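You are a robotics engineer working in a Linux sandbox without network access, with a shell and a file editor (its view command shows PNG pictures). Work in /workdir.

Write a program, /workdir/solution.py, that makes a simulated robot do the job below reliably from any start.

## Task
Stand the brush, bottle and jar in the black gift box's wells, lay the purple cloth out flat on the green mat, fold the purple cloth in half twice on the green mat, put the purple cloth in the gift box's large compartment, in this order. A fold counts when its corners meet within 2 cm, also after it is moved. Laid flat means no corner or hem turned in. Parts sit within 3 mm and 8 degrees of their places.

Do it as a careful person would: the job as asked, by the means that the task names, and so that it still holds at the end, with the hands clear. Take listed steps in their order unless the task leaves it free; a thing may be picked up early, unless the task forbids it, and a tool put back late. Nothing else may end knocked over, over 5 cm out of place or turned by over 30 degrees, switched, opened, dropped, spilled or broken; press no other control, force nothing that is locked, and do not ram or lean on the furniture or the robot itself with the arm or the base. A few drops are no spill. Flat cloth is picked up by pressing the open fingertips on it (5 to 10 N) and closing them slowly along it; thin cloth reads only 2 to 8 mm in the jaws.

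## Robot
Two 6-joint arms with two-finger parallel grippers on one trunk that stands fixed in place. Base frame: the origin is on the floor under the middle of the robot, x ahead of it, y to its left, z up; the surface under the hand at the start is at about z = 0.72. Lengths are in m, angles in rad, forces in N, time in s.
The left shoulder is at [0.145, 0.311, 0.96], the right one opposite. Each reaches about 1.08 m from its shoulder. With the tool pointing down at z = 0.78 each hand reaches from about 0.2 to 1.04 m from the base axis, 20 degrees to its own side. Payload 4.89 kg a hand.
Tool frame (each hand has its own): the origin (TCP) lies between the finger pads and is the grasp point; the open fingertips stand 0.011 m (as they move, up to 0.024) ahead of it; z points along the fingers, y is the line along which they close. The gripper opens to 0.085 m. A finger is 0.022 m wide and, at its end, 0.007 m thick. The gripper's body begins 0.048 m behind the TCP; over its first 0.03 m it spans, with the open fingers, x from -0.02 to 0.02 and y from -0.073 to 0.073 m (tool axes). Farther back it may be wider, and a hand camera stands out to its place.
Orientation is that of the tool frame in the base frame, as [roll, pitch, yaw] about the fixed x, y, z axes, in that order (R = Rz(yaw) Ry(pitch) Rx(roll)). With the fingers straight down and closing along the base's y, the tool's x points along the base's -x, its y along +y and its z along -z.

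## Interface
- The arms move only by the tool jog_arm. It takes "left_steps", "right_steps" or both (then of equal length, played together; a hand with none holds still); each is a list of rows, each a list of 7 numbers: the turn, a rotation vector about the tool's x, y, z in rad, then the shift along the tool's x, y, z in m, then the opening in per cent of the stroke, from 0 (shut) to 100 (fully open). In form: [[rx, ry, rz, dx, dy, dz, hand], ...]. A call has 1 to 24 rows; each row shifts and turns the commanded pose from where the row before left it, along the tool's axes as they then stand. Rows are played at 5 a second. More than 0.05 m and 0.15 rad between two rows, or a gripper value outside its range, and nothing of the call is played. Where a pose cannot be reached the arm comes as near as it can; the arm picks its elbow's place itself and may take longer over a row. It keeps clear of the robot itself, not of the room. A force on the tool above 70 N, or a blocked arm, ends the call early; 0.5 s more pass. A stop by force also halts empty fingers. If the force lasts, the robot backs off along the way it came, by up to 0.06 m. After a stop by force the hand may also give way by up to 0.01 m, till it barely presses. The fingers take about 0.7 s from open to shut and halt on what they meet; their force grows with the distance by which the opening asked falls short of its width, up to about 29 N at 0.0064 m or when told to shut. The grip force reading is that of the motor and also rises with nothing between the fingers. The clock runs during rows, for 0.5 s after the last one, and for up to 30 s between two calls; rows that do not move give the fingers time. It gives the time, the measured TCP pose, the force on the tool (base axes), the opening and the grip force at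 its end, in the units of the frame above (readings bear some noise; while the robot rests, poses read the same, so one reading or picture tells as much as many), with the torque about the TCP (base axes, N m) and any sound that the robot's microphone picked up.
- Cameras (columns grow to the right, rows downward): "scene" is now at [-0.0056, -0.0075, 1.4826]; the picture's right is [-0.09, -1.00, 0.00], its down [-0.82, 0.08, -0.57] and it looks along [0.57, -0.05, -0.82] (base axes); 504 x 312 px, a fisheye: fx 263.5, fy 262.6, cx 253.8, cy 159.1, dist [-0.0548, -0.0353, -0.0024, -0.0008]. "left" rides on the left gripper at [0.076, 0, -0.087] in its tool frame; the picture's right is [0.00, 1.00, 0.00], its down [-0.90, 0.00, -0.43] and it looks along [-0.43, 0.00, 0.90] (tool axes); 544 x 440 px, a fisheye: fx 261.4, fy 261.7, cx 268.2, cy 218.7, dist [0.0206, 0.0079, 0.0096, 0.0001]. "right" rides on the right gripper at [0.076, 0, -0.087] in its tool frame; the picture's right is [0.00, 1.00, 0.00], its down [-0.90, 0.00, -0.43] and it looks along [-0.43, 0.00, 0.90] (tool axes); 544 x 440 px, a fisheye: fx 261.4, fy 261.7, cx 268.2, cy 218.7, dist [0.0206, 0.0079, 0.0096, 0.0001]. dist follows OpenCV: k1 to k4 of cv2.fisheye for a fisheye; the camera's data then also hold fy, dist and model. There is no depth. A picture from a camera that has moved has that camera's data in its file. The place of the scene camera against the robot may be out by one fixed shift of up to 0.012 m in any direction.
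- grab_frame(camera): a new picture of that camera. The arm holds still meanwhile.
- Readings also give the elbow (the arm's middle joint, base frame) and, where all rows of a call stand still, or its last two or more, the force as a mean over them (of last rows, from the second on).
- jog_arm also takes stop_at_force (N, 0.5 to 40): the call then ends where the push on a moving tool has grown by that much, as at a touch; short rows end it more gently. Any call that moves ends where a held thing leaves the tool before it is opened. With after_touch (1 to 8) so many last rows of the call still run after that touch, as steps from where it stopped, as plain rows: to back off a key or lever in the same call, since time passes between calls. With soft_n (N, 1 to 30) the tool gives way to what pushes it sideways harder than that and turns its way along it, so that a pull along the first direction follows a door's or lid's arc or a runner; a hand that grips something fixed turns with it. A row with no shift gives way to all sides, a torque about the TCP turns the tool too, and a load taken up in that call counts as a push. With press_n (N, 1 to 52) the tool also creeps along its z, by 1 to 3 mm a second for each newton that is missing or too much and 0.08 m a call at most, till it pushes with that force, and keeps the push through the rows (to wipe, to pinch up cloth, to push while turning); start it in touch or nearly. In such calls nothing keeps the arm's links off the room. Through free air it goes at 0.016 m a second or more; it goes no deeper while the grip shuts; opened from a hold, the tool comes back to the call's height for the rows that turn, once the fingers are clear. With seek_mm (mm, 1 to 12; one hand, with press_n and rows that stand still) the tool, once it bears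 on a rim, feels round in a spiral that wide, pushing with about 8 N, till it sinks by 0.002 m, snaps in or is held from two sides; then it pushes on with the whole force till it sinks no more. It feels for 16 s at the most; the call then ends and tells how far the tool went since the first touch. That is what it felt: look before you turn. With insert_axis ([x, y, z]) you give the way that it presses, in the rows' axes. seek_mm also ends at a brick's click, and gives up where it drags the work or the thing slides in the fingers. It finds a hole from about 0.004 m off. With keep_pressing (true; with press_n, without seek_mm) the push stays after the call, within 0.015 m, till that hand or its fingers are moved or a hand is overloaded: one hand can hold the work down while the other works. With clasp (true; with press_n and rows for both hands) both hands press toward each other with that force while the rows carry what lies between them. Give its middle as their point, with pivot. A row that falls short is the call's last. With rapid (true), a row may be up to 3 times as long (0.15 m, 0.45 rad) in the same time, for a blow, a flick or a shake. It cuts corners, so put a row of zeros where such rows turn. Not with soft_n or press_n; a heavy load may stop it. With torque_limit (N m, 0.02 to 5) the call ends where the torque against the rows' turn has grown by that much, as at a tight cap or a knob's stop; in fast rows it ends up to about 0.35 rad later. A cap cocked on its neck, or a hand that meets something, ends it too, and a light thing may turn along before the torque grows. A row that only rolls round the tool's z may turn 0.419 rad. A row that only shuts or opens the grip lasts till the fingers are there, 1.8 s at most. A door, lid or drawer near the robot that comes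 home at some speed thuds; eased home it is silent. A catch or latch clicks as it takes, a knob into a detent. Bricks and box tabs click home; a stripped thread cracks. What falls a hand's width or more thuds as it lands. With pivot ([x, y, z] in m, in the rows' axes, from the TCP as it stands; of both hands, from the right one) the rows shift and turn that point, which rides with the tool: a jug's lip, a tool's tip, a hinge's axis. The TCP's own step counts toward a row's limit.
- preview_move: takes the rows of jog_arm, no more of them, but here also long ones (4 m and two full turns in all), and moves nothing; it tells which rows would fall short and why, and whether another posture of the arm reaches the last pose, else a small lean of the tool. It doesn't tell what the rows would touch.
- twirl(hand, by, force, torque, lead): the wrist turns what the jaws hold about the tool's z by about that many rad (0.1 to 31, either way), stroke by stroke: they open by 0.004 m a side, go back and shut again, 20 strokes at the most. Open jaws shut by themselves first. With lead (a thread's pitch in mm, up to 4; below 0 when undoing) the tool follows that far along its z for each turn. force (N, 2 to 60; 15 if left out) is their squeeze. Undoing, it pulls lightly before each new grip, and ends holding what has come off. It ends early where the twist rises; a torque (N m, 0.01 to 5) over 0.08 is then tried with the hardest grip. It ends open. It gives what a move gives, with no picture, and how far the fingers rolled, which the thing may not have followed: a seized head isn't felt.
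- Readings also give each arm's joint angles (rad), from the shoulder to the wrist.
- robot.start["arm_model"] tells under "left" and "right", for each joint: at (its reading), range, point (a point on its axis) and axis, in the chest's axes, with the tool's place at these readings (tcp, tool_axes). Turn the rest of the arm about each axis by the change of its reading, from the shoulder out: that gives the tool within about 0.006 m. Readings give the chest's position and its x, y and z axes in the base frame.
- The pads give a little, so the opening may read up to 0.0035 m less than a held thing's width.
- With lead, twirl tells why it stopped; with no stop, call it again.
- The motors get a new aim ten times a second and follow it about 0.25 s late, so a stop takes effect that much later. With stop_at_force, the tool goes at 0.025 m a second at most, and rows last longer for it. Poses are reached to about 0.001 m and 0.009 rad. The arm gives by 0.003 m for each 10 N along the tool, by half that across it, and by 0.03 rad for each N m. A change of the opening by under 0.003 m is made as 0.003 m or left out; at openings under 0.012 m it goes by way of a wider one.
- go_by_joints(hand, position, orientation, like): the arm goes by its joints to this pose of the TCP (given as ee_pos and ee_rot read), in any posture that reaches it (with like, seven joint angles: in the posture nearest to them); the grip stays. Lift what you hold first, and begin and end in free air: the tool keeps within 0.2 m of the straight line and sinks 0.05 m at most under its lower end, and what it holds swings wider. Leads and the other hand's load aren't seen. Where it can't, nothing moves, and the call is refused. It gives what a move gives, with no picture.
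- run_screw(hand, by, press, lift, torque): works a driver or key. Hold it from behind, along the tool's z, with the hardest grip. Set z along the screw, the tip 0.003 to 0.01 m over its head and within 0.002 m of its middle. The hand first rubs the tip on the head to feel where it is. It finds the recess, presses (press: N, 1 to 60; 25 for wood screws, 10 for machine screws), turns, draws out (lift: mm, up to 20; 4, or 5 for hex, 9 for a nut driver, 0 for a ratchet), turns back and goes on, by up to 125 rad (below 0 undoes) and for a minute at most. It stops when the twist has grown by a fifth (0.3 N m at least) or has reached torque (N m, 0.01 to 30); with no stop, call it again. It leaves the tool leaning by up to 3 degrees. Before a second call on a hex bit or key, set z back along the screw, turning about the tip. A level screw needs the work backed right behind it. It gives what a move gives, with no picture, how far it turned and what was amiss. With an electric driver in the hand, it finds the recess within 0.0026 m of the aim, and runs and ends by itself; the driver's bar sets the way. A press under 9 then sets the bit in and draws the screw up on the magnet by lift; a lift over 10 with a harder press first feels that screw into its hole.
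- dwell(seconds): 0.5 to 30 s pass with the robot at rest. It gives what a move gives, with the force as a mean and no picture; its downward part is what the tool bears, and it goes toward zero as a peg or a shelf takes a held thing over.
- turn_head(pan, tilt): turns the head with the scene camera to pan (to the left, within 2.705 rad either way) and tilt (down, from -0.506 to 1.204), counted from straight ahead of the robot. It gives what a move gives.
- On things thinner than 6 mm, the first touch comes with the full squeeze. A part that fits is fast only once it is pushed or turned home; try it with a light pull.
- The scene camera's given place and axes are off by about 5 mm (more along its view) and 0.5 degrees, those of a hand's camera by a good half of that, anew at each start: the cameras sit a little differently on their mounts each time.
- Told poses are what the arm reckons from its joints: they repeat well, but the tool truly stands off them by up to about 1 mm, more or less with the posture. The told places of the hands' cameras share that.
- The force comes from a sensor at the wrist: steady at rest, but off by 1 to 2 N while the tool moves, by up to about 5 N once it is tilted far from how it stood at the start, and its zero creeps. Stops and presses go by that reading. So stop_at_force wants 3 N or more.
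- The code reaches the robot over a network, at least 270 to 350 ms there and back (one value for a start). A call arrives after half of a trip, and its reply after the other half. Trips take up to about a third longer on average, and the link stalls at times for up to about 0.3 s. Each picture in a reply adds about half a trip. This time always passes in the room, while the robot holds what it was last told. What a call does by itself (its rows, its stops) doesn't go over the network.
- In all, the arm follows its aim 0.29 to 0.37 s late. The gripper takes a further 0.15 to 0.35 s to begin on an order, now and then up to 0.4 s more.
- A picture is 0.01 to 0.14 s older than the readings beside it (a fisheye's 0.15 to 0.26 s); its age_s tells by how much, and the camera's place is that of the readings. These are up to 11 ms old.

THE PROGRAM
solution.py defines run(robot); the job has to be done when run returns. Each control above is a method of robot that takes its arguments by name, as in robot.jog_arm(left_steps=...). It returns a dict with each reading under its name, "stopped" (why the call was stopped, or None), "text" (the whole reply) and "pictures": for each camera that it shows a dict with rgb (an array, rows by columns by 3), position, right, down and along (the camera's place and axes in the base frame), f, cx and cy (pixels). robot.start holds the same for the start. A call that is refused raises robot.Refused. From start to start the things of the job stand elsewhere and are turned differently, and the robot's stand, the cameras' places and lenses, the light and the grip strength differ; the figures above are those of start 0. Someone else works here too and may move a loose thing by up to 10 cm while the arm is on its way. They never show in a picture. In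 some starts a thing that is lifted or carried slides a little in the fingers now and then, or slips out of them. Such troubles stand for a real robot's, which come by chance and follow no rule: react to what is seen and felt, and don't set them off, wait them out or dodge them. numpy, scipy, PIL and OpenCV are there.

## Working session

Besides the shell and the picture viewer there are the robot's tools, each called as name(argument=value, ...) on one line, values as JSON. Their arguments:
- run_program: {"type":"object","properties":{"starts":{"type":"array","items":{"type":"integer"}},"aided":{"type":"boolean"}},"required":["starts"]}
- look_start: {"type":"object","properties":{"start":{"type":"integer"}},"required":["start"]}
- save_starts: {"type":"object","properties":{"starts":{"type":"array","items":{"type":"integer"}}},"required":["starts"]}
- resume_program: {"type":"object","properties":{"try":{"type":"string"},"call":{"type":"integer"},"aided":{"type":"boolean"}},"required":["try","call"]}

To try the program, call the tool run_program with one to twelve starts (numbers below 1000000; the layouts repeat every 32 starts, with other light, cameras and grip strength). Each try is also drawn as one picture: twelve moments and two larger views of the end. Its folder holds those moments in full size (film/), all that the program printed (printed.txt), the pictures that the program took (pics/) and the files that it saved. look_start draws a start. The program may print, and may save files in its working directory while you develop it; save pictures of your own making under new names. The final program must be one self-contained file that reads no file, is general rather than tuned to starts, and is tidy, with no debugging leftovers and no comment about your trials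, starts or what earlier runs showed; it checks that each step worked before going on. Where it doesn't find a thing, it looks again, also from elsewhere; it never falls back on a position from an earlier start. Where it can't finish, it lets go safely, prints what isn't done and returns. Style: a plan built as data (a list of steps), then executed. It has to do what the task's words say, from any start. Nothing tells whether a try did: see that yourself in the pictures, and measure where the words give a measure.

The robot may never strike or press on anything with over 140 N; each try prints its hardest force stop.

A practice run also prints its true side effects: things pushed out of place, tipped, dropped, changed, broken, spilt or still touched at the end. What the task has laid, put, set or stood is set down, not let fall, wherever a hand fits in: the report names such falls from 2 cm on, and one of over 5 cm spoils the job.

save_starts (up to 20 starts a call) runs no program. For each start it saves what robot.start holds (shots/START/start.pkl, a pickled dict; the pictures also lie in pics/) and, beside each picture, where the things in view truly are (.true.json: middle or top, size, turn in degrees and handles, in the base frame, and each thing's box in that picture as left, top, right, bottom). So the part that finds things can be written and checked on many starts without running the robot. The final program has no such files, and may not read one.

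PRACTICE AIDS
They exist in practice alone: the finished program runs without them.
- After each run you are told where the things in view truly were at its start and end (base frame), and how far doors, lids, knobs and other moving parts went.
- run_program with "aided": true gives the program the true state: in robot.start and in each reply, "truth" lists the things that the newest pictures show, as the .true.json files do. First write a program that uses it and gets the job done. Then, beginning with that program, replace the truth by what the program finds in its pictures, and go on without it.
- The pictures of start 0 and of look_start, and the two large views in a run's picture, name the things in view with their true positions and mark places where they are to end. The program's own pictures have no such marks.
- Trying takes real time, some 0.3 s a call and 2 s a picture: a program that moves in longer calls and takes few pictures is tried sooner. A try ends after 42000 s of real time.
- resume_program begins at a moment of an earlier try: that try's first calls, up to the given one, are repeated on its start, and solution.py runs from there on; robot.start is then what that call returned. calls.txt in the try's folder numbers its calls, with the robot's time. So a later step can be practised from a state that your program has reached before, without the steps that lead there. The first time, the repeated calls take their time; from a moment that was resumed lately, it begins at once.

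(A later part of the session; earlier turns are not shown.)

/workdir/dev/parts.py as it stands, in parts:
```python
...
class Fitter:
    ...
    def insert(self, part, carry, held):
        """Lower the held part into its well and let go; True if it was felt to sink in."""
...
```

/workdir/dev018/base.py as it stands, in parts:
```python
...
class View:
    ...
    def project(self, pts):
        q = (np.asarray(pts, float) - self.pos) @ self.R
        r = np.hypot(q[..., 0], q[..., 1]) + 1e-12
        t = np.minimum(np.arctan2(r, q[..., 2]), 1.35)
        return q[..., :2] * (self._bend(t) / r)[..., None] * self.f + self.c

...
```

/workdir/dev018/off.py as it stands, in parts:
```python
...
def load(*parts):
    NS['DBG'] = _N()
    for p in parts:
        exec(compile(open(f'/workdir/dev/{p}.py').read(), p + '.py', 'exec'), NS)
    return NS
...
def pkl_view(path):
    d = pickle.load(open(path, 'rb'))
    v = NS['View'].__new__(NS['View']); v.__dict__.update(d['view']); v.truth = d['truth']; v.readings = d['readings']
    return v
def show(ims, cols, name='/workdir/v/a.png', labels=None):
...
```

```bash
cd /workdir; for s in 0 3; do echo "=== $s"; awk '/FLAT/{f=1} f' runs/019_start$s/log.txt | cut -c1-210 | grep -v "heel" ; done
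```

```text
=== 0
 366.4 FLAT
 369.3 flat v 34 open 0.98 top 10 sides [294 294 283 292] dg [407 416] [[-148, -103, 1], [-149, 191, 1], [145, 179, 3], [144, -104, 5]]
 369.3      seen 1.01 [286 289 289 291] gaps [3 1 5 3] flaw 4.6
 369.3      take fold [0.02, 0.02] 0.039 0.34
 391.8      press [('left', array([-1.8, -0.9,  7. ]), np.float64(0.002)), ('right', array([-1.9, -0.3,  8.1]), np.float64(0.0027))]
 393.5      nip [('left', array([-0.02,  0.  ,  0.  ]), 0.0027, True), ('right', array([-0.02,  0.01,  0.  ]), 0.0027, False)]
 399.6      unpinch [('left', array([-1.2,  0.3,  3.4]), np.float64(0.0024)), ('right', array([0.1, 0.1, 3.2]), np.float64(0.0031))]
 402.2 TROUBLE the fingers missed the purple cloth
 409.4 flat v 37 open 0.96 top 15 sides [274 291 280 289] dg [394 408] [[-151, -86, 1], [-147, 188, 1], [144, 175, 4], [137, -105, 4]]
 409.4      seen 0.98 [287 289 290 273] gaps [2 6 7 4] flaw 16.8
 409.4      take fold [0.038, 0.038] 0.039 0.39
 432.6      press [('right', array([-0.6,  0.3,  6.6]), np.float64(0.0023)), ('left', array([-1.5, -0.6,  6.7]), np.float64(0.0015))]
 434.9      nip [('right', array([-1.58,  0.  , -0.  ]), 0.002, True), ('left', array([-1.58,  0.  , -0.  ]), 0.002, True)]
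 434.9      pinched v 42 [0.002, 0.002] [[127, 143, -12], [129, -145, -12], [-130, -139, -10], [-129, 147, -9]]
 434.9      reaches [135. 129. 131. 132.]
 434.9      laying 0.66 turn -0.39 lead [ 0.9206 -0.3905] at [ 0.684 -0.224] cpu 3.0
 445.0      hanging v 43 [0.002, 0.002] [[5, -140, -132], [0, 142, -132], [9, 138, -132], [7, -143, -132]]
 451.2      carriedA v 44 [0.002, 0.002] [[-132, -142, -3], [-131, 144, -3], [-125, 145, -3], [-125, -145, -3]]
 451.2        lean [array([ 0.03, -0.01]), array([ 0.01, -0.  ])] [np.float64(0.0046), np.float64(0.0042)] [0.8, 1.1]
 460.8      carriedB v 45 [0.002, 0.002] [[-132, -142, -3], [-131, 144, -3], [-124, 147, -3], [-127, -145, -3]]
 460.8        lean [array([ 0.04, -0.01]), array([ 0., -0.])] [np.float64(0.0046), np.float64(0.0037)] [1.3, 2.1]
 470.2      carriedC v 46 [0.002, 0.002] [[-131, -144, -5], [-133, 142, -5], [-130, 144, -6], [-130, -148, -6]]
 470.2        lean [array([-0.01, -0.15]), array([-0.54,  0.  ])] [np.float64(0.0054), np.float64(0.0079)] [-0.2, -0.7]
 483.3      carriedD v 47 [0.002, 0.002] [[-131, -142, -1], [-132, 142, -1], [-129, 145, -2], [-129, -146, -2]]
 483.3        lean [array([ 0.04, -0.01]), array([ 0., -0.])] [np.float64(0.0032), np.float64(0.0035)] [3.1, 1.1]
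 501.9 fold1 v 49 open 0.51 top 14 sides [285   4 291   4] dg [288 289] [[-181, -74, 2], [-71, 189, 2], [-67, 190, 1], [-181, -78, 1]]
 501.9      seen 0.5 [146 283 146 289] gaps [ 5  0 -1  7] flaw 145.5
 501.9 FOLDED1 [(4, [-2, 4, 1]), (4, [-3, -2, 1])]
 501.9      take fold (0.024, 0.02) 0.043 0.81
 529.3      press [('left', array([-0.1,  0. ,  7.5]), np.float64(0.0068)), ('right', array([-1.7, -0.8,  6.8]), np.float64(0.0058))]
 531.6      nip [('left', array([-0.41,  0.28, -0.12]), 0.0045, True), ('right', array([-0.41, -0.28,  0.12]), 0.0035, True)]
 531.6      pinched v 54 [0.0045, 0.0035] [[-129, 71, -16], [110, 94, -16], [111, 92, -17], [-133, 70, -17]]
 531.6      reaches [121. 131. 128. 130.]
 538.6      unpinch [('left', array([-1.5,  0.3,  4.2]), np.float64(0.0057)), ('right', array([-0.3,  0.1,  4.4]), np.float64(0.0061))]
 541.2 TROUBLE the fingers did not catch the line of the fold
 560.0 refound v 56 open 0.5 top 15 sides [270   2 275   4] dg [272 274] [[-183, -72, 2], [-93, 183, 2], [-92, 184, 1], [-183, -76, 1]]
 560.0      seen 0.49 [146 292 140 275] gaps [1 4 3 4] flaw 147.3
 560.0 FOLDED1 [(4, [-2, 4, 1]), (2, [-1, -1, 1])]
 560.0      take fold (0.024, 0.02) 0.047 0.88
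 585.1      press [('left', array([-2.2, -2.1,  8.3]), np.float64(0.0063)), ('right', array([-0.5, -0.5,  6.2]), np.float64(0.006))]
 586.8      nip [('left', array([-0.36,  0.29, -0.1 ]), 0.0107, True), ('right', array([-0.36, -0.28,  0.11]), 0.0053, True)]
 586.8      pinched v 61 [0.0107, 0.0053] [[-122, 73, -14], [120, 68, -14], [126, 66, -15], [-126, 72, -16]]
 586.8      reaches [123. 126. 126. 121.]
 586.8      laying 2.29 turn -0.79 lead [-0.907  -0.4211] at [ 0.714 -0.254] cpu 6.4
 586.8 TROUBLE the arms would get in each other's way
 618.4 refound v 63 open 0.44 top 31 sides [245   6 253   4] dg [250 248] [[-174, -61, 3], [-85, 167, 3], [-81, 171, 2], [-175, -64, 1]]
 618.4      seen 0.44 [145 249 143 250] gaps [ 4  1 -1  6] flaw 146.6
 618.4 FOLDED1 [(4, [0, 3, 2]), (6, [-2, -5, 1])]
 618.4      take fold (0.024, 0.02) 0.039999999999999994 0.84
 628.4      still there 4 698
 641.6      press [('left', array([-2.1, -1.5,  8.3]), np.float64(0.0062)), ('right', array([ 0.5, -0.2,  6.1]), np.float64(0.0059))]
 643.3      nip [('left', array([-0.39,  0.28, -0.12]), 0.0107, True), ('right', array([-0.39, -0.28,  0.12]), 0.004, True)]
 643.3      pinched v 68 [0.0107, 0.004] [[-113, 68, -14], [106, 70, -15], [114, 66, -15], [-116, 67, -16]]
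 643.3      reaches [111. 114. 110. 109.]
 651.1      unpinch [('left', array([-1.4, -0.1,  4.2]), np.float64(0.0063)), ('right', array([-0.6, -0.7,  5. ]), np.float64(0.0061))]
 653.6 TROUBLE the fingers did not catch the line of the fold
 672.2 refound v 70 open 0.46 top 30 sides [253  10 265   4] dg [261 256] [[-176, -69, 3], [-85, 167, 2], [-77, 173, 2], [-177, -72, 1]]
 672.2      seen 0.45 [142 259 143 264] gaps [ 4  1 -2  7] flaw 148.7
 672.2 FOLDED1 [(4, [0, 3, 2]), (10, [-5, -9, 0])]
 672.2      take fold (0.024, 0.02) 0.043 0.88
 682.5      still there 9 700
 682.5      still there 7 668
 698.9      press [('left', array([-1.4, -1.7,  6.6]), np.float64(0.0062)), ('right', array([-1.4, -0.2,  6.4]), np.float64(0.006))]
 700.6      nip [('left', array([-0.4 ,  0.28, -0.12]), 0.01, True), ('right', array([-0.39, -0.28,  0.11]), 0.0047, True)]
 700.6      pinched v 75 [0.01, 0.0047] [[-117, 67, -14], [107, 73, -15], [115, 68, -15], [-120, 66, -16]]
 700.6      reaches [114. 118. 114. 113.]
 700.6      laying 2.31 turn -0.39 lead [0.7071 0.7072] at [ 0.684 -0.194] cpu 6.4
 700.6 TROUBLE the arms would get in each other's way
 721.0 TROUBLE gave up
 721.0 real 5468.854742050171
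=== 3
 358.8 FLAT
 361.5 flat v 40 open 0.98 top 7 sides [291 288 293 293] dg [417 407] [[-198, 119, 1], [-186, -172, 1], [102, -171, 1], [95, 122, 1]]
 361.5      seen 1.01 [293 289 287 286] gaps [2 5 2 3] flaw 4.8
 361.5      take fold [0.02, 0.02] 0.039 0.42
 385.3      press [('left', array([-0.2,  1.2,  6.8]), np.float64(0.0026)), ('right', array([-1. ,  0.4,  6.2]), np.float64(0.0019))]
 386.9      nip [('left', array([-1.55,  0.01, -0.08]), 0.0028, True), ('right', array([-1.56,  0.  , -0.  ]), 0.0024, True)]
 386.9      pinched v 45 [0.0028, 0.0024] [[-132, 148, -12], [-127, -145, -12], [131, -150, -12], [129, 146, -12]]
 386.9      reaches [127. 129. 130. 130.]
 386.9      laying 0.96 turn 1.57 lead [-0.0201  0.9998] at [ 0.746 -0.274] cpu 4.6
 401.3      hanging v 46 [0.0028, 0.0024] [[-16, 154, -125], [1, -137, -134], [2, -145, -138], [13, 147, -128]]
 407.5      carriedB v 47 [0.0028, 0.0024] [[-131, 149, -4], [-131, -143, -4], [-129, -148, -4], [-118, 150, -4]]
 407.5        lean [array([-0.  , -0.08]), array([ 0., -0.])] [np.float64(0.0056), np.float64(0.0051)] [2.5, 0.1]
 416.5      carriedC0 v 48 [0.0028, 0.0024] [[-128, 151, -4], [-133, -141, -4], [-130, -146, -4], [-115, 152, -4]]
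 416.5        lean [array([ 0.  , -0.08]), array([-0., -0.])] [np.float64(0.0063), np.float64(0.0044)] [2.3, 0.8]
 429.3      carriedD v 49 [0.0028, 0.0024] [[-130, 150, -3], [-132, -142, -3], [-130, -146, -3], [-116, 152, -3]]
 429.3        lean [array([-0.  , -0.07]), array([ 0.01, -0.  ])] [np.float64(0.0052), np.float64(0.0032)] [2.6, 2.2]
 438.5      carriedA v 50 [0.0028, 0.0024] [[-132, 149, -4], [-132, -142, -4], [-130, -146, -4], [-115, 152, -4]]
 438.5        lean [array([ 0.  , -0.08]), array([ 0., -0.])] [np.float64(0.0055), np.float64(0.0045)] [3.2, 0.3]
 456.9 fold1 v 52 open 0.5 top 17 sides [292   4 298  17] dg [295 295] [[-179, -48, 1], [113, -43, 1], [116, -41, 1], [-182, -31, 1]]
 456.9      seen 0.51 [144 295 144 289] gaps [ 6  5  5 -1] flaw 151.2
 456.9 FOLDED1 [(17, [-17, -3, 0]), (4, [-2, 3, 0])]
 456.9      take fold (0.024, 0.02) 0.047 0.64
 482.3      press [('right', array([ 1. , -0.2,  7.1]), np.float64(0.0028)), ('left', array([0.3, 1.1, 7.1]), np.float64(0.0045))]
 484.0      nip [('right', array([ 1.56, -0.01,  0.  ]), 0.0044, True), ('left', array([-1.59, -0.  , -0.25]), 0.004, True)]
 484.0      pinched v 57 [0.004, 0.0044] [[128, 75, -12], [-130, 64, -13], [-133, 63, -14], [132, 59, -12]]
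 484.0      reaches [126. 125. 129. 130.]
 495.4      unpinch [('right', array([-0.5,  0.1,  2.8]), np.float64(0.0034)), ('left', array([0.7, 0.4, 3.8]), np.float64(0.0051))]
 497.8 TROUBLE the fingers did not catch the line of the fold
 511.2 refound v 59 open 0.51 top 17 sides [288   4 296  17] dg [292 292] [[-171, -52, 2], [117, -40, 2], [121, -39, 1], [-175, -36, 3]]
 511.2      seen 0.5 [143 293 146 287] gaps [5 6 5 1] flaw 150.5
 511.2 FOLDED1 [(17, [-16, -4, -1]), (4, [-1, 4, 1])]
 511.2      take fold (0.024, 0.02) 0.051000000000000004 0.64
 535.0      press [('right', array([-0.9, -0.1,  8.2]), np.float64(0.0027)), ('left', array([0.9, 0.3, 7. ]), np.float64(0.0045))]
 537.3      nip [('right', array([ 1.59,  0.01, -0.  ]), 0.004, True), ('left', array([-1.55,  0.01, -0.24]), 0.0032, True)]
 537.3      pinched v 64 [0.0032, 0.004] [[113, 81, -14], [-130, 64, -13], [-134, 62, -14], [121, 64, -13]]
 537.3      reaches [123. 116. 118. 128.]
 549.1      unpinch [('right', array([-0.3,  0.1,  2. ]), np.float64(0.0036)), ('left', array([0.6, 0.7, 2.8]), np.float64(0.0052))]
 551.5 TROUBLE the fingers did not catch the line of the fold
 565.1 refound v 66 open 0.49 top 19 sides [284   4 292  17] dg [288 288] [[-167, -52, 1], [117, -37, 2], [121, -36, 1], [-171, -36, 3]]
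 565.1      seen 0.5 [143 288 147 280] gaps [4 7 4 2] flaw 150.9
 565.1 FOLDED1 [(17, [-16, -4, -2]), (4, [-1, 4, 1])]
 565.1      take fold (0.024, 0.02) 0.044 0.64
 590.3      press [('right', array([1.1, 0.2, 8. ]), np.float64(0.0026)), ('left', array([1.1, 0.5, 7.3]), np.float64(0.0046))]
 591.9      nip [('right', array([ 1.6 ,  0.01, -0.  ]), 0.0044, True), ('left', array([-1.54,  0.  , -0.25]), 0.004, True)]
 591.9      pinched v 71 [0.004, 0.0044] [[126, 79, -14], [-127, 62, -13], [-131, 61, -14], [132, 62, -13]]
 591.9      reaches [120. 124. 129. 126.]
 603.4      unpinch [('right', array([0. , 0.4, 3.7]), np.float64(0.0033)), ('left', array([0.5, 0.6, 3.4]), np.float64(0.0055))]
 605.8 TROUBLE the fingers did not catch the line of the fold
 619.2 refound v 73 open 0.5 top 17 sides [287   4 296  18] dg [291 292] [[-168, -54, 1], [118, -30, 2], [122, -29, 1], [-174, -37, 2]]
 619.2      seen 0.49 [145 292 144 277] gaps [3 9 5 1] flaw 151.0
 619.2 FOLDED1 [(18, [-17, -6, -1]), (4, [-1, 4, 1])]
 619.2      take fold (0.024, 0.02) 0.047 0.74
 639.4      press [('right', array([0.6, 1. , 7.6]), np.float64(0.004)), ('left', array([ 0.1, -0.9,  7.1]), np.float64(0.0049))]
 641.7      nip [('right', array([ 1.62, -0.01,  0.15]), 0.0044, True), ('left', array([-1.51,  0.01, -0.19]), 0.0036, True)]
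 641.7      pinched v 78 [0.0036, 0.0044] [[126, 69, -14], [-128, 60, -13], [-132, 58, -14], [131, 52, -12]]
 641.7      reaches [121. 119. 123. 126.]
 641.7      laying 0.56 turn 0.0 lead [0.9989 0.0479] at [ 0.686 -0.214] cpu 2.4
 650.6      hanging v 79 [0.0036, 0.0044] [[-7, -65, -131], [15, -43, -130], [9, -47, -137], [-3, -52, -137]]
 656.9      carriedB v 80 [0.0036, 0.0048] [[-130, -61, -8], [-118, -34, -8], [-126, -33, -7], [-133, -47, -7]]
 656.9        lean [array([ 0.  , -0.16]), array([-0.  ,  0.15])] [np.float64(0.0091), np.float64(0.0089)] [4.5, 4.0]
 666.2      carriedC v 81 [0.0044, 0.0044] [[-129, -69, -10], [-126, -49, -12], [-132, -50, -10], [-134, -56, -8]]
 666.2        lean [array([-0.35, -0.36]), array([-0.55,  0.15])] [np.float64(0.0133), np.float64(0.012)] [6.6, 1.9]
 679.1      carriedD v 82 [0.0036, 0.0044] [[-129, -62, -4], [-119, -42, -6], [-127, -43, -4], [-132, -49, -2]]
 679.1        lean [array([ 0.  , -0.16]), array([0.  , 0.15])] [np.float64(0.0069), np.float64(0.0075)] [2.4, 2.1]
 688.0      carriedA v 83 [0.0036, 0.0044] [[-129, -60, -8], [-119, -38, -8], [-130, -40, -6], [-130, -47, -5]]
 688.0        lean [array([ 0.  , -0.15]), array([-0.  ,  0.15])] [np.float64(0.0083), np.float64(0.0088)] [1.5, 2.6]
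 704.7 fold2 v 85 open 0.27 top 28 sides [27 11  7 17] dg [23 16] [[-165, 25, 2], [-156, 50, 1], [-167, 48, 3], [-169, 41, 4]]
 704.7      seen 0.27 [151 150 138 161] gaps [ 5  4  3 10] flaw 163.8
 704.7 FOLDED2 27 [[-2, -16, 2], [9, 9, 1], [-2, 7, 3], [-5, 0, 4]]
 715.7      closeup fold2 v 87
 731.8 box 0.96 [-1.4  0.5 -0. ] -0.5 tilt 0.0
 749.5      press [('right', array([ 1.8, -0.3,  5.6]), np.float64(0.0037))]
 751.1      nip [('right', array([1.44, 0.  , 0.  ]), 0.008, True)]
 751.1 stow pinch ('spine', 0.014, 0.05)
 751.1      pinched3 v 92 [0.008] [[-78, -88, -14], [-72, -61, -14], [-84, -65, -13], [-86, -72, -11]]
 756.9      hanging3 v 93 [0.008] [[-29, -30, -99], [44, -37, -171], [-60, -16, -191], [-58, -18, -191]]
 762.4      carried3 v 94 [0.008] [[-97, -21, 5], [-74, -21, -8], [-202, 12, -6], [-188, -12, -9]]
 767.7      unpinch [('right', array([-1.2,  0.7,  2.6]), np.float64(0.0145))]
 779.1 SHORT {'left': (array([ 0.752,  0.062,  0.939,  0.849, -0.005,  0.   ]), array([0.753, 0.063, 0.94 , 0.848, 0.   , 0.   ])), 'right': (array([ 0.496, -0.751,  1.183, -0.004,  0.003, -0.002]), array([ 0.5
left_ee_pos: [0.752, 0.0621, 0.9394]
left_ee_rot: [3.138, -0.003, -2.293]
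left_force: [0.2, 0.2, 0.3]
left_mean force: [0.58, 0.25, -0.12]
left_moment: [-0.02, 0.03, 0.04]
left_opening: 0.085
 785.2 off lead/left [-64.  12.]
 785.2 stowed v 96 open 0.25 top 63 sides [  8 128  41  93] dg [121  99] [[-117, 309, 26], [-110, 307, 22], [-236, 329, 21], [-208, 300, 12]]
 785.2      seen 0.24 [228 101 166 116] gaps [9 8 9 2] flaw 203.3
 785.2 FOLDED2 128 [[48, -17, 26], [54, -20, 22], [-60, 36, 21], [-42, 1, 12]]
 795.6      closeup stowed v 98
 795.6 real 5851.366361141205
```

```bash
cd /workdir; for s in 4 9 20 23 31; do echo "=== $s"; awk '/FLAT/{f=1} f' runs/019_start$s/log.txt | grep -E "take fold|pinched|reaches|hanging|carried|FOLDED|TROUBLE|stow pinch|off lead|laying" | sed -E 's/ v [0-9]+//; s/, /,/g; s/  +/ /g' | cut -c1-150 ; done
```

```text
=== 4
 366.7 take fold [0.02,0.02] 0.043 0.17
 391.4 pinched [0.0023,0.0023] [[124,-150,-13],[129,142,-10],[-132,148,-12],[-131,-144,-7]]
 391.4 reaches [131. 127. 130. 129.]
 391.4 laying 0.14 turn 0.39 lead [-0.4141 0.9102] at [0.4369 0.0758] cpu 0.4
 397.6 hanging [0.002,0.0023] [[10,-149,-132],[3,141,-130],[-4,146,-133],[0,-143,-132]]
 403.6 carriedC0 [0.002,0.0023] [[-129,-152,-1],[-127,145,-3],[-134,146,-1],[-133,-145,5]]
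 415.9 carriedD [0.002,0.0023] [[-129,-152,0],[-127,145,-2],[-134,147,0],[-133,-145,6]]
 424.5 carriedA [0.002,0.0023] [[-129,-152,-1],[-128,145,-3],[-134,147,-1],[-133,-145,4]]
 433.4 carriedB [0.002,0.0023] [[-129,-152,-2],[-129,144,-4],[-135,146,-2],[-133,-145,3]]
 451.4 FOLDED1 [(10,[4,-7,-5]),(8,[8,0,-3])]
 451.4 take fold (0.024,0.02) 0.043 0.64
 476.3 pinched [0.002,0.0027] [[-142,59,-13],[125,76,-15],[126,80,-12],[-129,66,-9]]
 476.3 reaches [127. 131. 130. 134.]
 485.9 TROUBLE the fingers did not catch the line of the fold
 499.6 FOLDED1 [(13,[5,-11,-5]),(6,[4,-2,-4])]
 499.6 take fold (0.024,0.02) 0.047 0.64
 524.1 pinched [0.0031,0.0051] [[-127,63,-14],[128,63,-15],[127,64,-10],[-113,70,-9]]
 524.1 reaches [117. 122. 122. 120.]
 533.8 TROUBLE the fingers did not catch the line of the fold
 547.5 FOLDED1 [(16,[7,-14,-4]),(5,[1,0,-5])]
 547.5 take fold (0.024,0.02) 0.039999999999999994 0.64
 573.1 pinched [0.0031,0.0035] [[-128,70,-14],[131,64,-15],[128,65,-10],[-113,77,-9]]
 573.1 reaches [122. 121. 124. 121.]
 583.1 TROUBLE the fingers did not catch the line of the fold
 596.8 FOLDED1 [(17,[6,-15,-5]),(6,[1,0,-6])]
 596.8 take fold (0.024,0.02) 0.043 0.64
 617.4 pinched [0.0027,0.0109] [[-135,64,-14],[129,68,-15],[128,68,-10],[-120,71,-7]]
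 617.4 reaches [125. 120. 124. 127.]
 617.4 laying 0.52 turn 0.0 lead [-0.9225 -0.3859] at [ 0.4958 -0.015 ] cpu 2.9
 626.6 hanging [0.0027,0.0109] [[-1,34,-159],[22,29,-156],[24,64,-128],[-3,79,-116]]
 632.6 carriedC0 [0.0031,0.0109] [[-163,27,-7],[-153,14,-8],[-121,63,-8],[-120,76,-3]]
 644.8 carriedD [0.0027,0.0109] [[-158,7,4],[-158,-2,-2],[-126,59,-6],[-121,76,-3]]
 653.4 carriedA [0.0027,0.0109] [[-158,2,-2],[-159,-3,-2],[-127,58,-7],[-120,77,-3]]
 662.2 carriedB [0.0027,0.0109] [[-158,5,0],[-160,4,-1],[-126,63,-7],[-120,78,-3]]
 678.8 FOLDED2 84 [[-19,-33,8],[-19,-32,6],[15,25,1],[23,40,5]]
 734.6 stow pinch ('middle',0.047,0.055)
 734.6 pinched3 [0.0035] [[-74,-10,-13],[-95,8,-3],[-67,66,-15],[-60,66,-12]]
 740.7 hanging3 [0.0035] [[-17,-1,-86],[1,23,-180],[0,6,-180],[-22,54,-61]]
 744.7 carried3 [0.0035] [[-29,12,-13],[-5,29,-16],[-12,5,-16],[-50,46,-16]]
 762.3 off lead/left [-6. -4.]
 762.3 FOLDED2 71 [[-5,-16,19],[24,7,13],[19,-17,13],[-37,27,13]]
 771.4 TROUBLE there is no room to pinch the purple cloth
=== 9
 530.8 take fold [0.02,0.02] 0.039 0.17
 557.3 pinched [0.0024,0.0024] [[129,-153,-8],[-129,-147,-10],[-131,147,-13],[130,142,-12]]
 557.3 reaches [126. 132. 128. 129.]
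 557.3 laying 0.11 turn 0.39 lead [-0.3979 0.9174] at [0.438 0.076] cpu 0.3
 564.1 hanging [0.0024,0.0024] [[8,-150,-133],[-3,-143,-130],[-9,147,-132],[19,140,-132]]
 569.2 carriedF [0.0024,0.0024] [[-128,-155,-3],[-131,-147,5],[-135,146,0],[-131,143,-3]]
 578.4 carriedG0 [0.0024,0.0024] [[-130,-154,-4],[-132,-147,3],[-134,146,-1],[-129,143,-4]]
 590.7 carriedD [0.0024,0.0024] [[-130,-154,-2],[-132,-146,5],[-134,146,1],[-131,144,-2]]
 599.8 carriedB [0.0024,0.0024] [[-132,-154,-4],[-133,-145,3],[-133,147,0],[-131,144,-4]]
 618.7 FOLDED1 [(11,[1,-8,-7]),(5,[2,-3,-3])]
 618.7 take fold (0.024,0.02) 0.043 0.64
 644.8 pinched [0.0048,0.0048] [[-117,89,-15],[-109,87,-8],[133,74,-12],[131,71,-15]]
 644.8 reaches [127. 130. 137. 122.]
 644.8 laying 0.4 turn 0.0 lead [-0.9143 -0.4051] at [ 0.498 -0.014] cpu 2.1
 653.5 hanging [0.0048,0.0048] [[5,78,-137],[-1,75,-127],[31,77,-128],[21,70,-135]]
 659.2 carriedF [0.0043,0.006] [[-130,84,-7],[-123,80,1],[-121,81,-7],[-130,72,-8]]
 668.2 carriedG [0.0036,0.0048] [[-133,83,-8],[-123,81,-1],[-116,81,-8],[-134,72,-9]]
 680.8 carriedD [0.0041,0.0053] [[-129,89,-8],[-118,86,-1],[-117,84,-8],[-128,80,-9]]
 690.0 carriedB [0.0036,0.0055] [[-133,83,-6],[-124,79,0],[-120,80,-7],[-132,76,-7]]
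 707.9 FOLDED2 13 [[-5,3,4],[3,-1,10],[7,1,3],[-5,-3,3]]
 753.0 stow pinch ('spine',0.004,0.052)
 753.0 pinched3 [0.0077] [[-104,70,-12],[-87,68,-6],[-93,71,-14],[-105,65,-14]]
 761.5 hanging3 [0.0072] [[-22,70,-107],[-23,58,-93],[-7,70,-113],[-12,69,-108]]
 767.3 carried3 [0.0072] [[-103,71,-6],[-88,62,-2],[-101,74,-9],[-101,72,-7]]
 784.2 off lead/left [-9. 2.]
 784.2 FOLDED2 20 [[-5,1,21],[12,-8,24],[-3,4,18],[-3,2,19]]
=== 20
 371.4 take fold [0.02,0.02] 0.039 0.33
 392.6 pinched [0.0025,0.0025] [[130,147,-11],[-128,143,-4],[-130,-150,-11],[130,-144,3]]
 392.6 reaches [130. 131. 129. 128.]
 392.6 laying 0.79 turn 0.0 lead [0.026 0.9997] at [ 0.7489 -0.2116] cpu 0.4
 398.5 hanging [0.0025,0.0025] [[-12,140,-131],[-21,144,-120],[11,-141,-133],[29,-136,-128]]
 405.4 carriedC0 [0.0025,0.0025] [[-131,148,-3],[-130,143,6],[-132,-148,-2],[-129,-147,-3]]
 419.1 carriedD [0.0025,0.0025] [[-132,148,-2],[-130,144,7],[-132,-147,-1],[-130,-147,-2]]
 428.0 carriedA [0.0025,0.0025] [[-130,149,-2],[-129,145,6],[-134,-147,-2],[-131,-145,-3]]
 437.0 carriedB [0.0025,0.0025] [[-130,148,-3],[-129,143,5],[-133,-147,-3],[-131,-146,-4]]
 454.6 FOLDED1 [(9,[-1,5,-8]),(3,[2,2,-1])]
 454.6 take fold (0.03,0.02) 0.043 0.7
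 481.2 pinched [0.0028,0.0031] [[127,78,-13],[122,77,-5],[-130,73,-13],[-129,72,-14]]
 481.2 reaches [132. 130. 130. 131.]
 495.2 TROUBLE the fingers did not catch the line of the fold
 508.4 FOLDED1 [(10,[-2,5,-8]),(2,[2,1,-1])]
 508.4 take fold (0.03,0.02) 0.047 0.7
 535.2 pinched [0.004,0.0037] [[127,66,-13],[122,64,-5],[-115,88,-14],[-118,85,-14]]
 535.2 reaches [127. 119. 125. 122.]
 549.4 TROUBLE the fingers did not catch the line of the fold
 562.4 FOLDED1 [(10,[-1,6,-8]),(4,[2,-3,0])]
 562.4 take fold (0.03,0.02) 0.039999999999999994 0.7
 590.0 pinched [0.0043,0.0065] [[129,77,-13],[124,75,-5],[-115,89,-14],[-126,80,-14]]
 590.0 reaches [126. 128. 131. 125.]
 590.0 laying 0.81 turn 0.0 lead [-0.9975 0.0713] at [ 0.6589 -0.2127] cpu 2.1
 597.3 hanging [0.0043,0.0065] [[14,61,-137],[20,61,-129],[-3,104,-91],[11,59,-133]]
 603.4 carriedC0 [0.0043,0.0068] [[-132,69,-7],[-120,74,-7],[-99,100,-7],[-135,71,-6]]
 615.6 carriedD [0.0043,0.0068] [[-132,70,-5],[-123,72,-5],[-96,102,-5],[-136,69,-5]]
 624.4 carriedA [0.0043,0.0065] [[-134,68,-7],[-124,70,-7],[-101,99,-7],[-137,66,-7]]
 633.1 carriedB [0.0043,0.0065] [[-133,69,-8],[-123,72,-8],[-93,103,-8],[-136,68,-8]]
 650.5 FOLDED2 55 [[-12,-8,1],[-2,-6,1],[28,25,1],[-15,-11,1]]
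 696.7 stow pinch ('spine',0.004,0.052)
 696.7 pinched3 [0.0068] [[-98,62,-14],[-90,64,-14],[-57,94,-14],[-101,60,-14]]
 702.8 hanging3 [0.0068] [[11,66,-98],[13,61,-102],[3,89,-55],[7,59,-97]]
 708.3 carried3 [0.0068] [[-87,71,-12],[-88,70,-13],[-40,97,-13],[-91,65,-10]]
 730.8 off lead/left [-8. 1.]
 730.8 FOLDED2 60 [[-10,-5,14],[-11,-6,13],[36,22,13],[-14,-11,16]]
 758.2 stow pinch ('spine',0.014,0.05)
 758.2 pinched3 [0.0109] [[-71,63,-14],[-74,61,-15],[-6,87,1],[-75,56,-12]]
 762.5 hanging3 [0.0109] [[-8,65,-70],[-8,45,-106],[-4,86,-3],[-10,54,-66]]
 767.8 carried3 [0.0109] [[-56,71,-14],[-90,53,-14],[0,89,8],[-63,61,-12]]
 783.8 off lead/left [-10. -2.]
 783.8 FOLDED2 104 [[-5,1,13],[-39,-16,13],[57,23,13],[-13,-8,14]]
=== 23
 527.0 take fold [0.02,0.02] 0.039 0.68
 553.1 pinched [0.002,0.0024] [[-127,150,-12],[-129,-145,-13],[131,-149,-12],[129,148,-13]]
 553.1 reaches [129. 129. 131. 131.]
 553.1 laying 3.12 turn 1.57 lead [-0.007 1. ] at [ 0.742 -0.35 ] cpu 6.8
 570.4 hanging [0.0024,0.0024] [[-21,150,-117],[-5,-136,-137],[-2,-141,-135],[-4,151,-123]]
 580.7 carriedD [0.002,0.0024] [[-127,148,-1],[-133,-145,-2],[-129,-145,-4],[-114,153,-4]]
 591.5 carriedA [0.002,0.0024] [[-129,151,1],[-133,-143,-1],[-131,-144,-4],[-113,153,-4]]
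 603.3 carriedB [0.002,0.0024] [[-129,147,0],[-131,-147,-4],[-128,-147,-6],[-116,150,-6]]
 613.9 carriedC0 [0.002,0.0024] [[-129,146,0],[-131,-148,-4],[-127,-148,-6],[-117,150,-6]]
 640.2 FOLDED1 [(8,[-6,0,6]),(4,[-4,0,2])]
 640.2 take fold (0.03,0.02) 0.047 1.14
 669.3 pinched [0.0035,0.004] [[114,92,-8],[-131,72,-11],[-132,71,-14],[130,76,-14]]
 669.3 reaches [111. 117. 130. 131.]
 684.6 TROUBLE the fingers did not catch the line of the fold
 698.3 FOLDED1 [(24,[-17,-16,5]),(4,[-2,1,3])]
 698.3 take fold (0.03,0.02) 0.051000000000000004 1.46
 722.2 pinched [0.0029,0.0033] [[111,85,-11],[-126,68,-12],[-131,68,-15],[128,68,-15]]
 722.2 reaches [131. 122. 126. 127.]
 736.6 TROUBLE the fingers did not catch the line of the fold
 752.2 FOLDED1 [(25,[-18,-17,4]),(8,[1,7,3])]
 752.2 take fold (0.03,0.02) 0.044 1.53
 775.7 pinched [0.0064,0.0033] [[113,85,-11],[-110,74,-12],[-119,74,-15],[130,68,-14]]
 775.7 reaches [126. 124. 129. 121.]
 787.2 TROUBLE the fingers did not catch the line of the fold
 802.1 FOLDED1 [(23,[-18,-14,4]),(9,[0,8,3])]
 802.1 take fold (0.03,0.02) 0.047 inf
 802.1 TROUBLE there is no room to pinch the purple cloth
 802.1 TROUBLE gave up
=== 31
 329.8 take fold [0.02,0.02] 0.043 0.19
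 353.8 pinched [0.0024,0.0024] [[-133,150,-13],[-132,-143,-8],[129,-152,-10],[130,140,-12]]
 353.8 reaches [127. 131. 130. 130.]
 353.8 laying 0.17 turn 0.0 lead [-0.7426 0.6697] at [0.5184 0.1096] cpu 0.2
 359.7 hanging [0.0024,0.0024] [[-6,149,-136],[1,-143,-134],[11,-151,-134],[0,139,-134]]
 365.8 carriedG [0.0024,0.0024] [[-135,149,-4],[-132,-145,7],[-131,-150,-6],[-132,142,-5]]
 373.8 carriedF [0.0024,0.0024] [[-136,149,-2],[-132,-145,8],[-130,-151,-4],[-132,142,-3]]
 383.0 carriedB [0.0024,0.0024] [[-136,149,-2],[-132,-144,9],[-130,-151,-3],[-132,143,-3]]
 395.6 carriedD [0.0024,0.0024] [[-135,150,-2],[-134,-144,7],[-129,-152,-3],[-131,143,-3]]
 412.5 FOLDED1 [(8,[-4,7,1]),(14,[-4,7,11])]
 412.5 take fold (0.03,0.02) 0.047 0.65
 439.5 pinched [0.0048,0.0048] [[113,95,-15],[-111,90,-7],[-125,84,-14],[128,78,-11]]
 439.5 reaches [131. 127. 127. 129.]
 439.5 laying 0.74 turn 0.0 lead [-0.648 -0.7616] at [0.582 0.1733] cpu 3.1
 449.6 hanging [0.0048,0.0048] [[17,100,-114],[-10,92,-115],[-3,81,-135],[17,77,-133]]
 456.8 carriedG0 [0.0051,0.0041] [[-92,104,-8],[-116,90,3],[-130,85,-7],[-124,81,-8]]
 464.8 carriedF [0.0051,0.0037] [[-113,94,-9],[-116,91,1],[-132,82,-6],[-129,77,-9]]
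 474.0 carriedB [0.0051,0.0041] [[-115,93,-8],[-117,91,2],[-133,82,-6],[-132,74,-8]]
 486.7 carriedD [0.0037,0.0037] [[-113,95,-9],[-114,93,2],[-131,85,-7],[-131,76,-9]]
 506.1 FOLDED2 26 [[7,12,1],[9,4,13],[-7,-7,4],[-8,-9,1]]
 554.5 stow pinch ('corner',0.014,0.055)
 554.5 pinched3 [0.0031] [[-142,13,-16],[-128,7,-2],[-138,-11,-12],[-140,-13,-16]]
 564.1 hanging3 [0.0027] [[-17,22,-172],[-49,-4,-115],[-44,-6,-136],[-27,-4,-148]]
 570.2 carried3 [0.0027] [[-152,27,-3],[-124,-7,1],[-139,-11,-9],[-141,3,-12]]
 587.8 off lead/left [-7. 5.]
 587.8 FOLDED2 43 [[6,26,23],[5,-17,27],[-9,-10,18],[-1,1,15]]
 614.5 stow pinch ('spine',0.002,0.044)
 614.5 pinched3 [0.0061] [[-93,85,-4],[-92,44,0],[-108,51,-10],[-100,60,-12]]
 619.3 hanging3 [0.0061] [[-17,100,-83],[-34,40,-73],[-32,74,-85],[-16,86,-84]]
 625.0 carried3 [0.0051] [[-93,85,-12],[-92,21,-1],[-106,44,-7],[-97,63,-11]]
 643.7 off lead/left [-3. -7.]
 643.7 FOLDED2 65 [[3,32,15],[6,-32,26],[-8,-9,20],[-1,10,16]]
```

```bash
cd /workdir; cat t/w1.py; cat dev/grid.py; ls runs/019_start20/d | grep png | tr '\n' ' '; grep -nE "pinched|hanging|fold1|refound" runs/019_start20/log.txt | cut -c1-60
```

```text
import sys; sys.path.insert(0,'/workdir/dev')
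from off import *
N=load('core','things','sheet')
ims=[];labs=[]
for a in sys.argv[1:]:
    r,s,n=a.split(':'); v=pkl_view(f'/workdir/runs/{r}_start{s}/d/v{int(n):03d}.pkl'); im=v.rgb.astype(float)
    im=np.clip(im*1.5,0,255).astype(np.uint8); im=cv2.resize(im,None,fx=1.2,fy=1.2,interpolation=cv2.INTER_CUBIC)
    t=v.truth.get('purple cloth')
    if t:
        for i,c in enumerate(t['own_corners']):
            p=v.project(np.array(c))*1.2; cv2.circle(im,tuple(int(x) for x in p),2,[(255,255,0),(255,0,0),(0,255,0),(0,255,255)][i],-1)
    ims.append(im);labs.append(a)
show(ims,3,labels=labs)
"""grid.py RUNPREFIX CELL [pattern] : one row per start of the debug pictures"""
import sys,glob,re,os
from PIL import Image, ImageDraw
pre,cell=sys.argv[1],int(sys.argv[2]); pat=sys.argv[3] if len(sys.argv)>3 else ''
only=sys.argv[4].split(',') if len(sys.argv)>4 else None
runs=sorted(glob.glob(f'/workdir/runs/{pre}_*'),key=lambda r:int(re.findall(r'start(\d+)',r)[0]))
if only: runs=[r for r in runs if re.findall(r'start(\d+)',r)[0] in only]
rows=[[(re.findall(r'start(\d+)',r)[0],f) for f in sorted(glob.glob(r+'/d/*.png')) if re.search(pat,os.path.basename(f))] for r in runs]
maxc=2000//cell
if max(map(len,rows))>maxc or max(map(len,rows))*2<=maxc or os.environ.get('FLOW'):
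    flat=[x for r in rows for x in r]; rows=[flat[i:i+maxc] for i in range(0,len(flat),maxc)]
W=Image.new('RGB',(cell*max(map(len,rows)),cell*len(rows)))
for i,r in enumerate(rows):
    for j,(s,f) in enumerate(r):
        im=Image.open(f).convert('RGB'); im.thumbnail((cell,cell),Image.LANCZOS) if max(im.size)>=cell else None
        if max(im.size)<cell: k=cell/max(im.size); im=im.resize((int(im.width*k),int(im.height*k)),Image.LANCZOS)
        ImageDraw.Draw(im).text((2,2),s+':'+os.path.basename(f)[:-4],fill=(255,255,0))
        W.paste(im,(j*cell,i*cell))
W.save('/workdir/v/a.png'); print(W.size)
001_heap.png 002_kite.png 003_hem.png 004_rough.png 005_rough.png 006_rough.png 007_rough.png 008_flat.png 009_pinched.png 010_carriedC0.png 011_carriedD.png 012_carriedA.png 013_carriedB.png 014_fold1.png 015_pinched.png 016_refound.png 017_pinched.png 018_refound.png 019_pinched.png 020_carriedC0.png 021_carriedD.png 022_carriedA.png 023_carriedB.png 024_fold2.png 025_pinched3.png 026_hanging3.png 027_carried3.png 028_stowed.png 029_pinched3.png 030_hanging3.png 031_carried3.png 032_stowed.png 52: 392.6      pinched v 44 [0.0025, 0.0025] [[130, 147, -11
55: 398.5      hanging v 45 [0.0025, 0.0025] [[-12, 140, -13
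64: 454.6 fold1 v 51 open 0.51 top 14 sides [  9 291   3 294
70: 481.2      pinched v 56 [0.0028, 0.0031] [[127, 78, -13]
74: 508.4 refound v 58 open 0.51 top 15 sides [ 10 279   2 2
80: 535.2      pinched v 63 [0.004, 0.0037] [[127, 66, -13],
84: 562.4 refound v 65 open 0.5 top 15 sides [ 10 276   4 28
90: 590.0      pinched v 70 [0.0043, 0.0065] [[129, 77, -13]
93: 597.3      hanging v 71 [0.0043, 0.0065] [[14, 61, -137]
110: 696.7      pinched3 v 84 [0.0068] [[-98, 62, -14], [-90
111: 702.8      hanging3 v 85 [0.0068] [[11, 66, -98], [13, 
122: 758.2      pinched3 v 92 [0.0109] [[-71, 63, -14], [-74
123: 762.5      hanging3 v 93 [0.0109] [[-8, 65, -70], [-8, 
```

```bash
cd /workdir; python t/w1.py 019:20:50 019:20:54 019:20:55 019:20:56 019:20:68 019:20:69 019:20:71 019:20:77 019:20:79
```

```text
(1584, 1959, 3)
```

View /workdir/v/a.png

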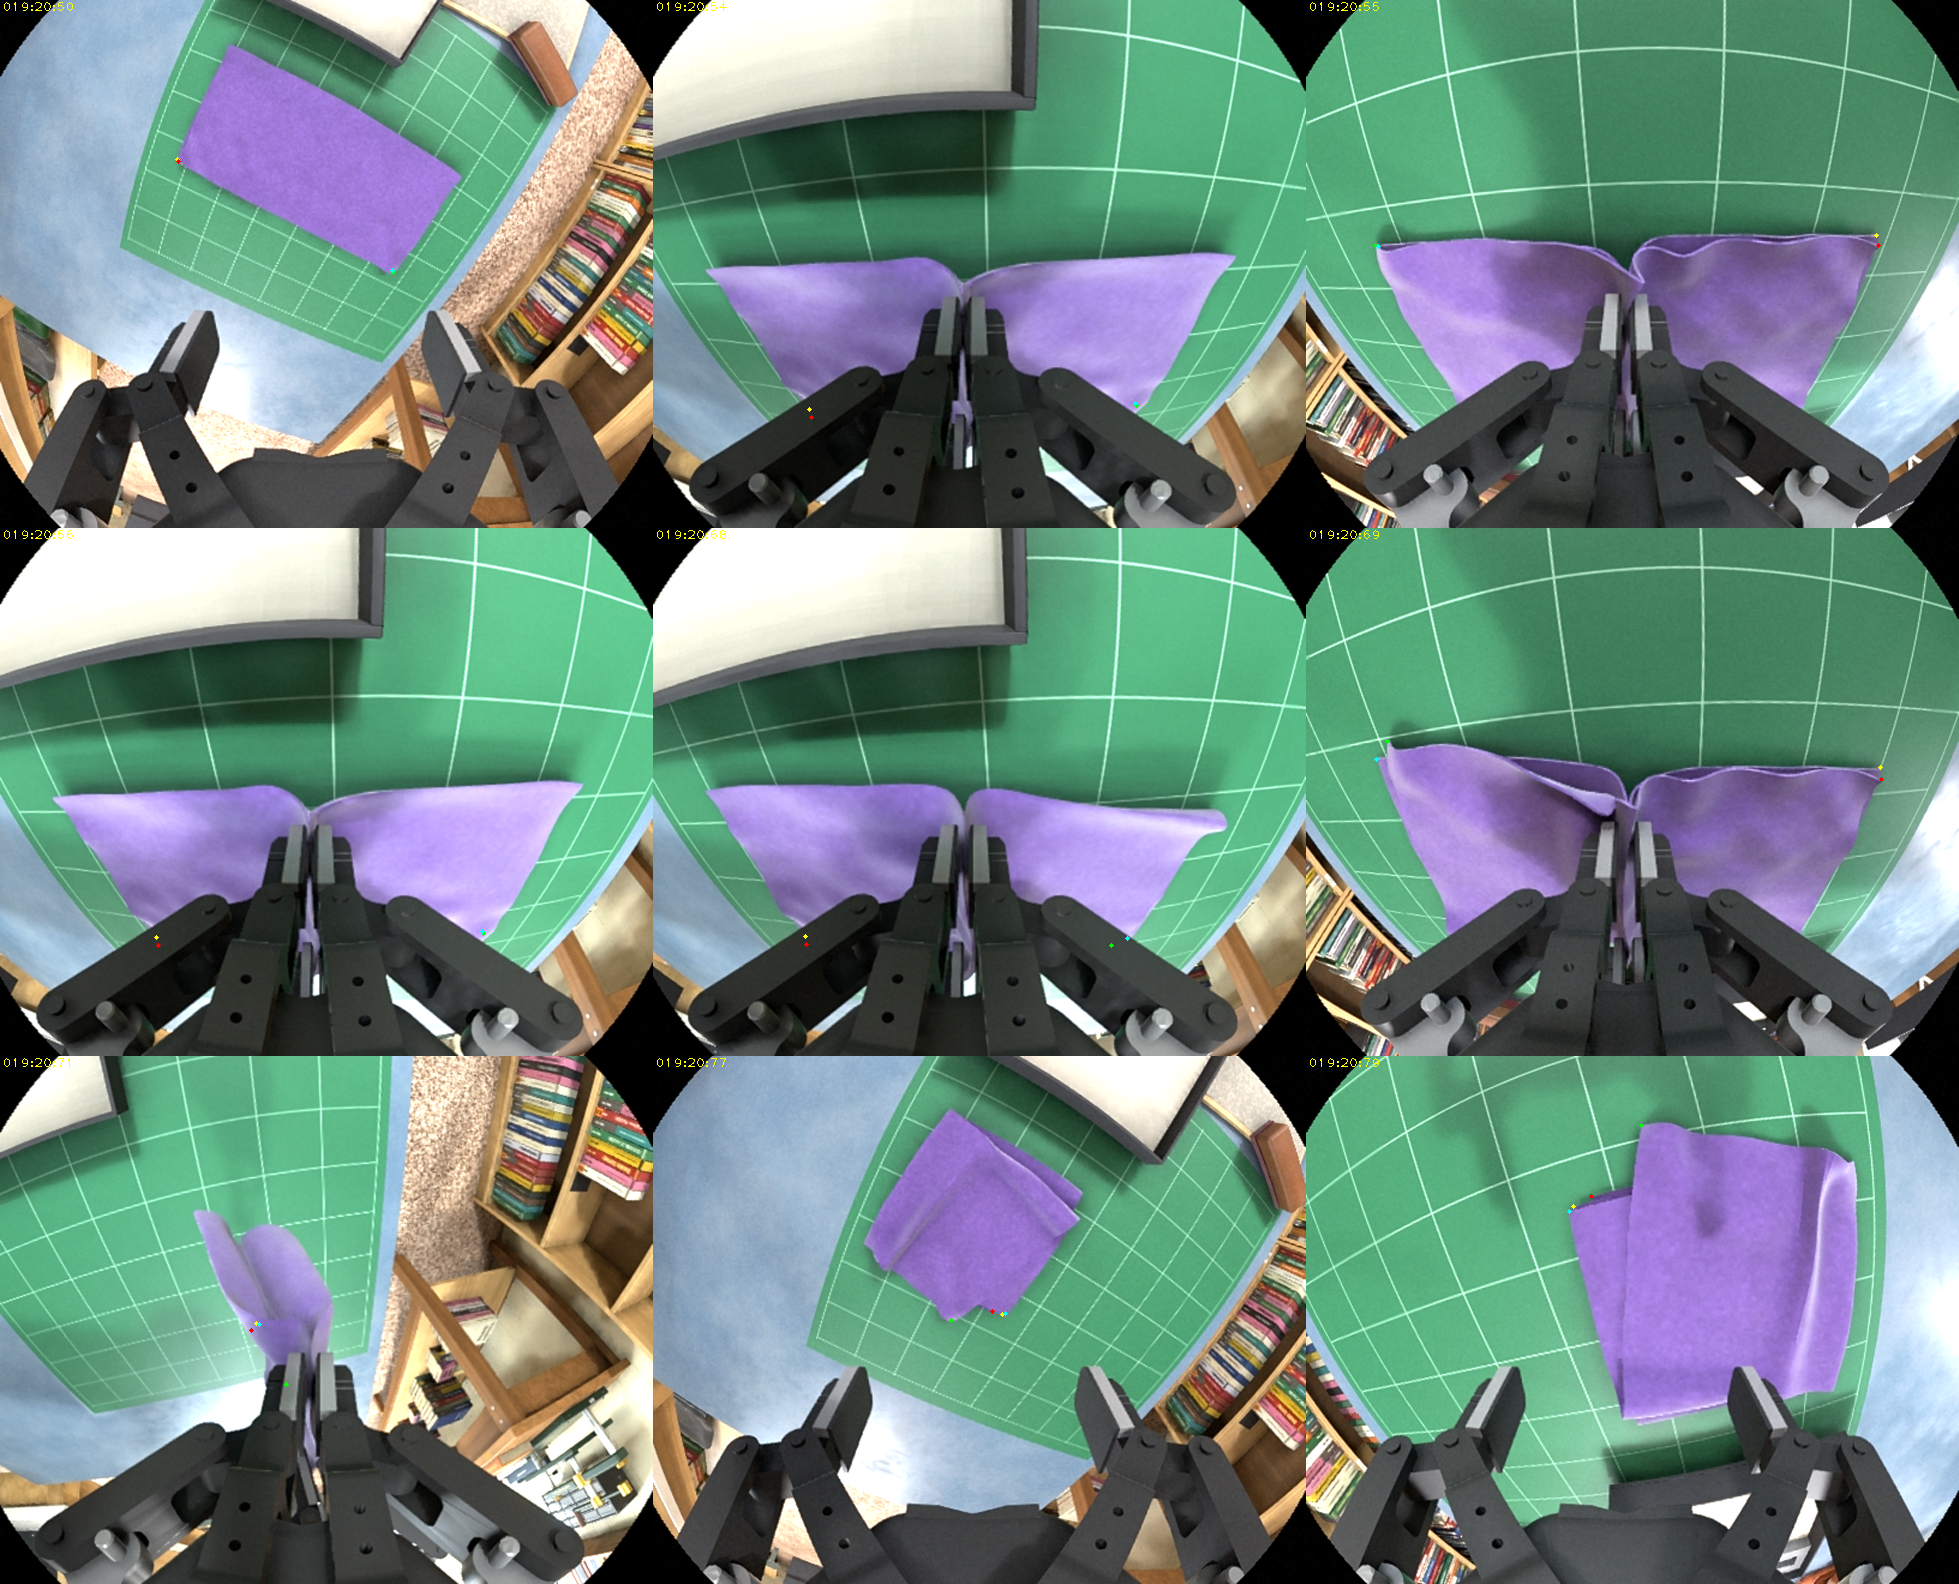

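```bash
cd /workdir; for s in 0 3 4 9 23 31; do grep -E "pinched v" runs/019_start$s/log.txt | cut -c1-50 | tr '\n' ' '; echo; done
cat > t/w2.py <<'E'
import sys; sys.path.insert(0,'/workdir/dev')
from off import *
N=load('core','things','sheet')
ims=[];labs=[]
for a in sys.argv[1:]:
    r,s,n=a.split(':'); v=pkl_view(f'/workdir/runs/{r}_start{s}/d/v{int(n):03d}.pkl'); im=v.rgb.astype(float)
    im=np.clip(im*1.5,0,255).astype(np.uint8); k=1.8; im=cv2.resize(im,None,fx=k,fy=k,interpolation=cv2.INTER_CUBIC)
    t=v.truth.get('purple cloth')
    if t:
        for i,c in enumerate(t['own_corners']):
            p=v.project(np.array(c))*k; cv2.circle(im,tuple(int(x) for x in p),2,[(255,255,0),(255,0,0),(0,255,0),(0,255,255)][i],-1)
    ims.append(np.ascontiguousarray(im[int(170*k):int(320*k)]));labs.append(a)
show(ims,2,labels=labs)
E
```

```text
 434.9      pinched v 42 [0.002, 0.002] [[127, 143  531.6      pinched v 54 [0.0045, 0.0035] [[-129,   586.8      pinched v 61 [0.0107, 0.0053] [[-122,   643.3      pinched v 68 [0.0107, 0.004] [[-113, 6  700.6      pinched v 75 [0.01, 0.0047] [[-117, 67 
 386.9      pinched v 45 [0.0028, 0.0024] [[-132,   484.0      pinched v 57 [0.004, 0.0044] [[128, 75  537.3      pinched v 64 [0.0032, 0.004] [[113, 81  591.9      pinched v 71 [0.004, 0.0044] [[126, 79  641.7      pinched v 78 [0.0036, 0.0044] [[126, 6 
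 391.4      pinched v 43 [0.0023, 0.0023] [[124, -  476.3      pinched v 55 [0.002, 0.0027] [[-142, 5  524.1      pinched v 62 [0.0031, 0.0051] [[-127,   573.1      pinched v 69 [0.0031, 0.0035] [[-128,   617.4      pinched v 76 [0.0027, 0.0109] [[-135,  
 557.3      pinched v 48 [0.0024, 0.0024] [[129, -  644.8      pinched v 60 [0.0048, 0.0048] [[-117,  
 553.1      pinched v 50 [0.002, 0.0024] [[-127, 1  669.3      pinched v 62 [0.0035, 0.004] [[114, 92  722.2      pinched v 69 [0.0029, 0.0033] [[111, 8  775.7      pinched v 76 [0.0064, 0.0033] [[113, 8 
 353.8      pinched v 41 [0.0024, 0.0024] [[-133,   439.5      pinched v 53 [0.0048, 0.0048] [[113, 9 
```

```bash
cd /workdir; python t/w2.py 019:0:52 019:0:53 019:3:55 019:3:56 019:4:53 019:4:54 019:9:58 019:9:59 019:23:60 019:23:61 019:31:51 019:31:52
```

```text
(1620, 1958, 3)
```

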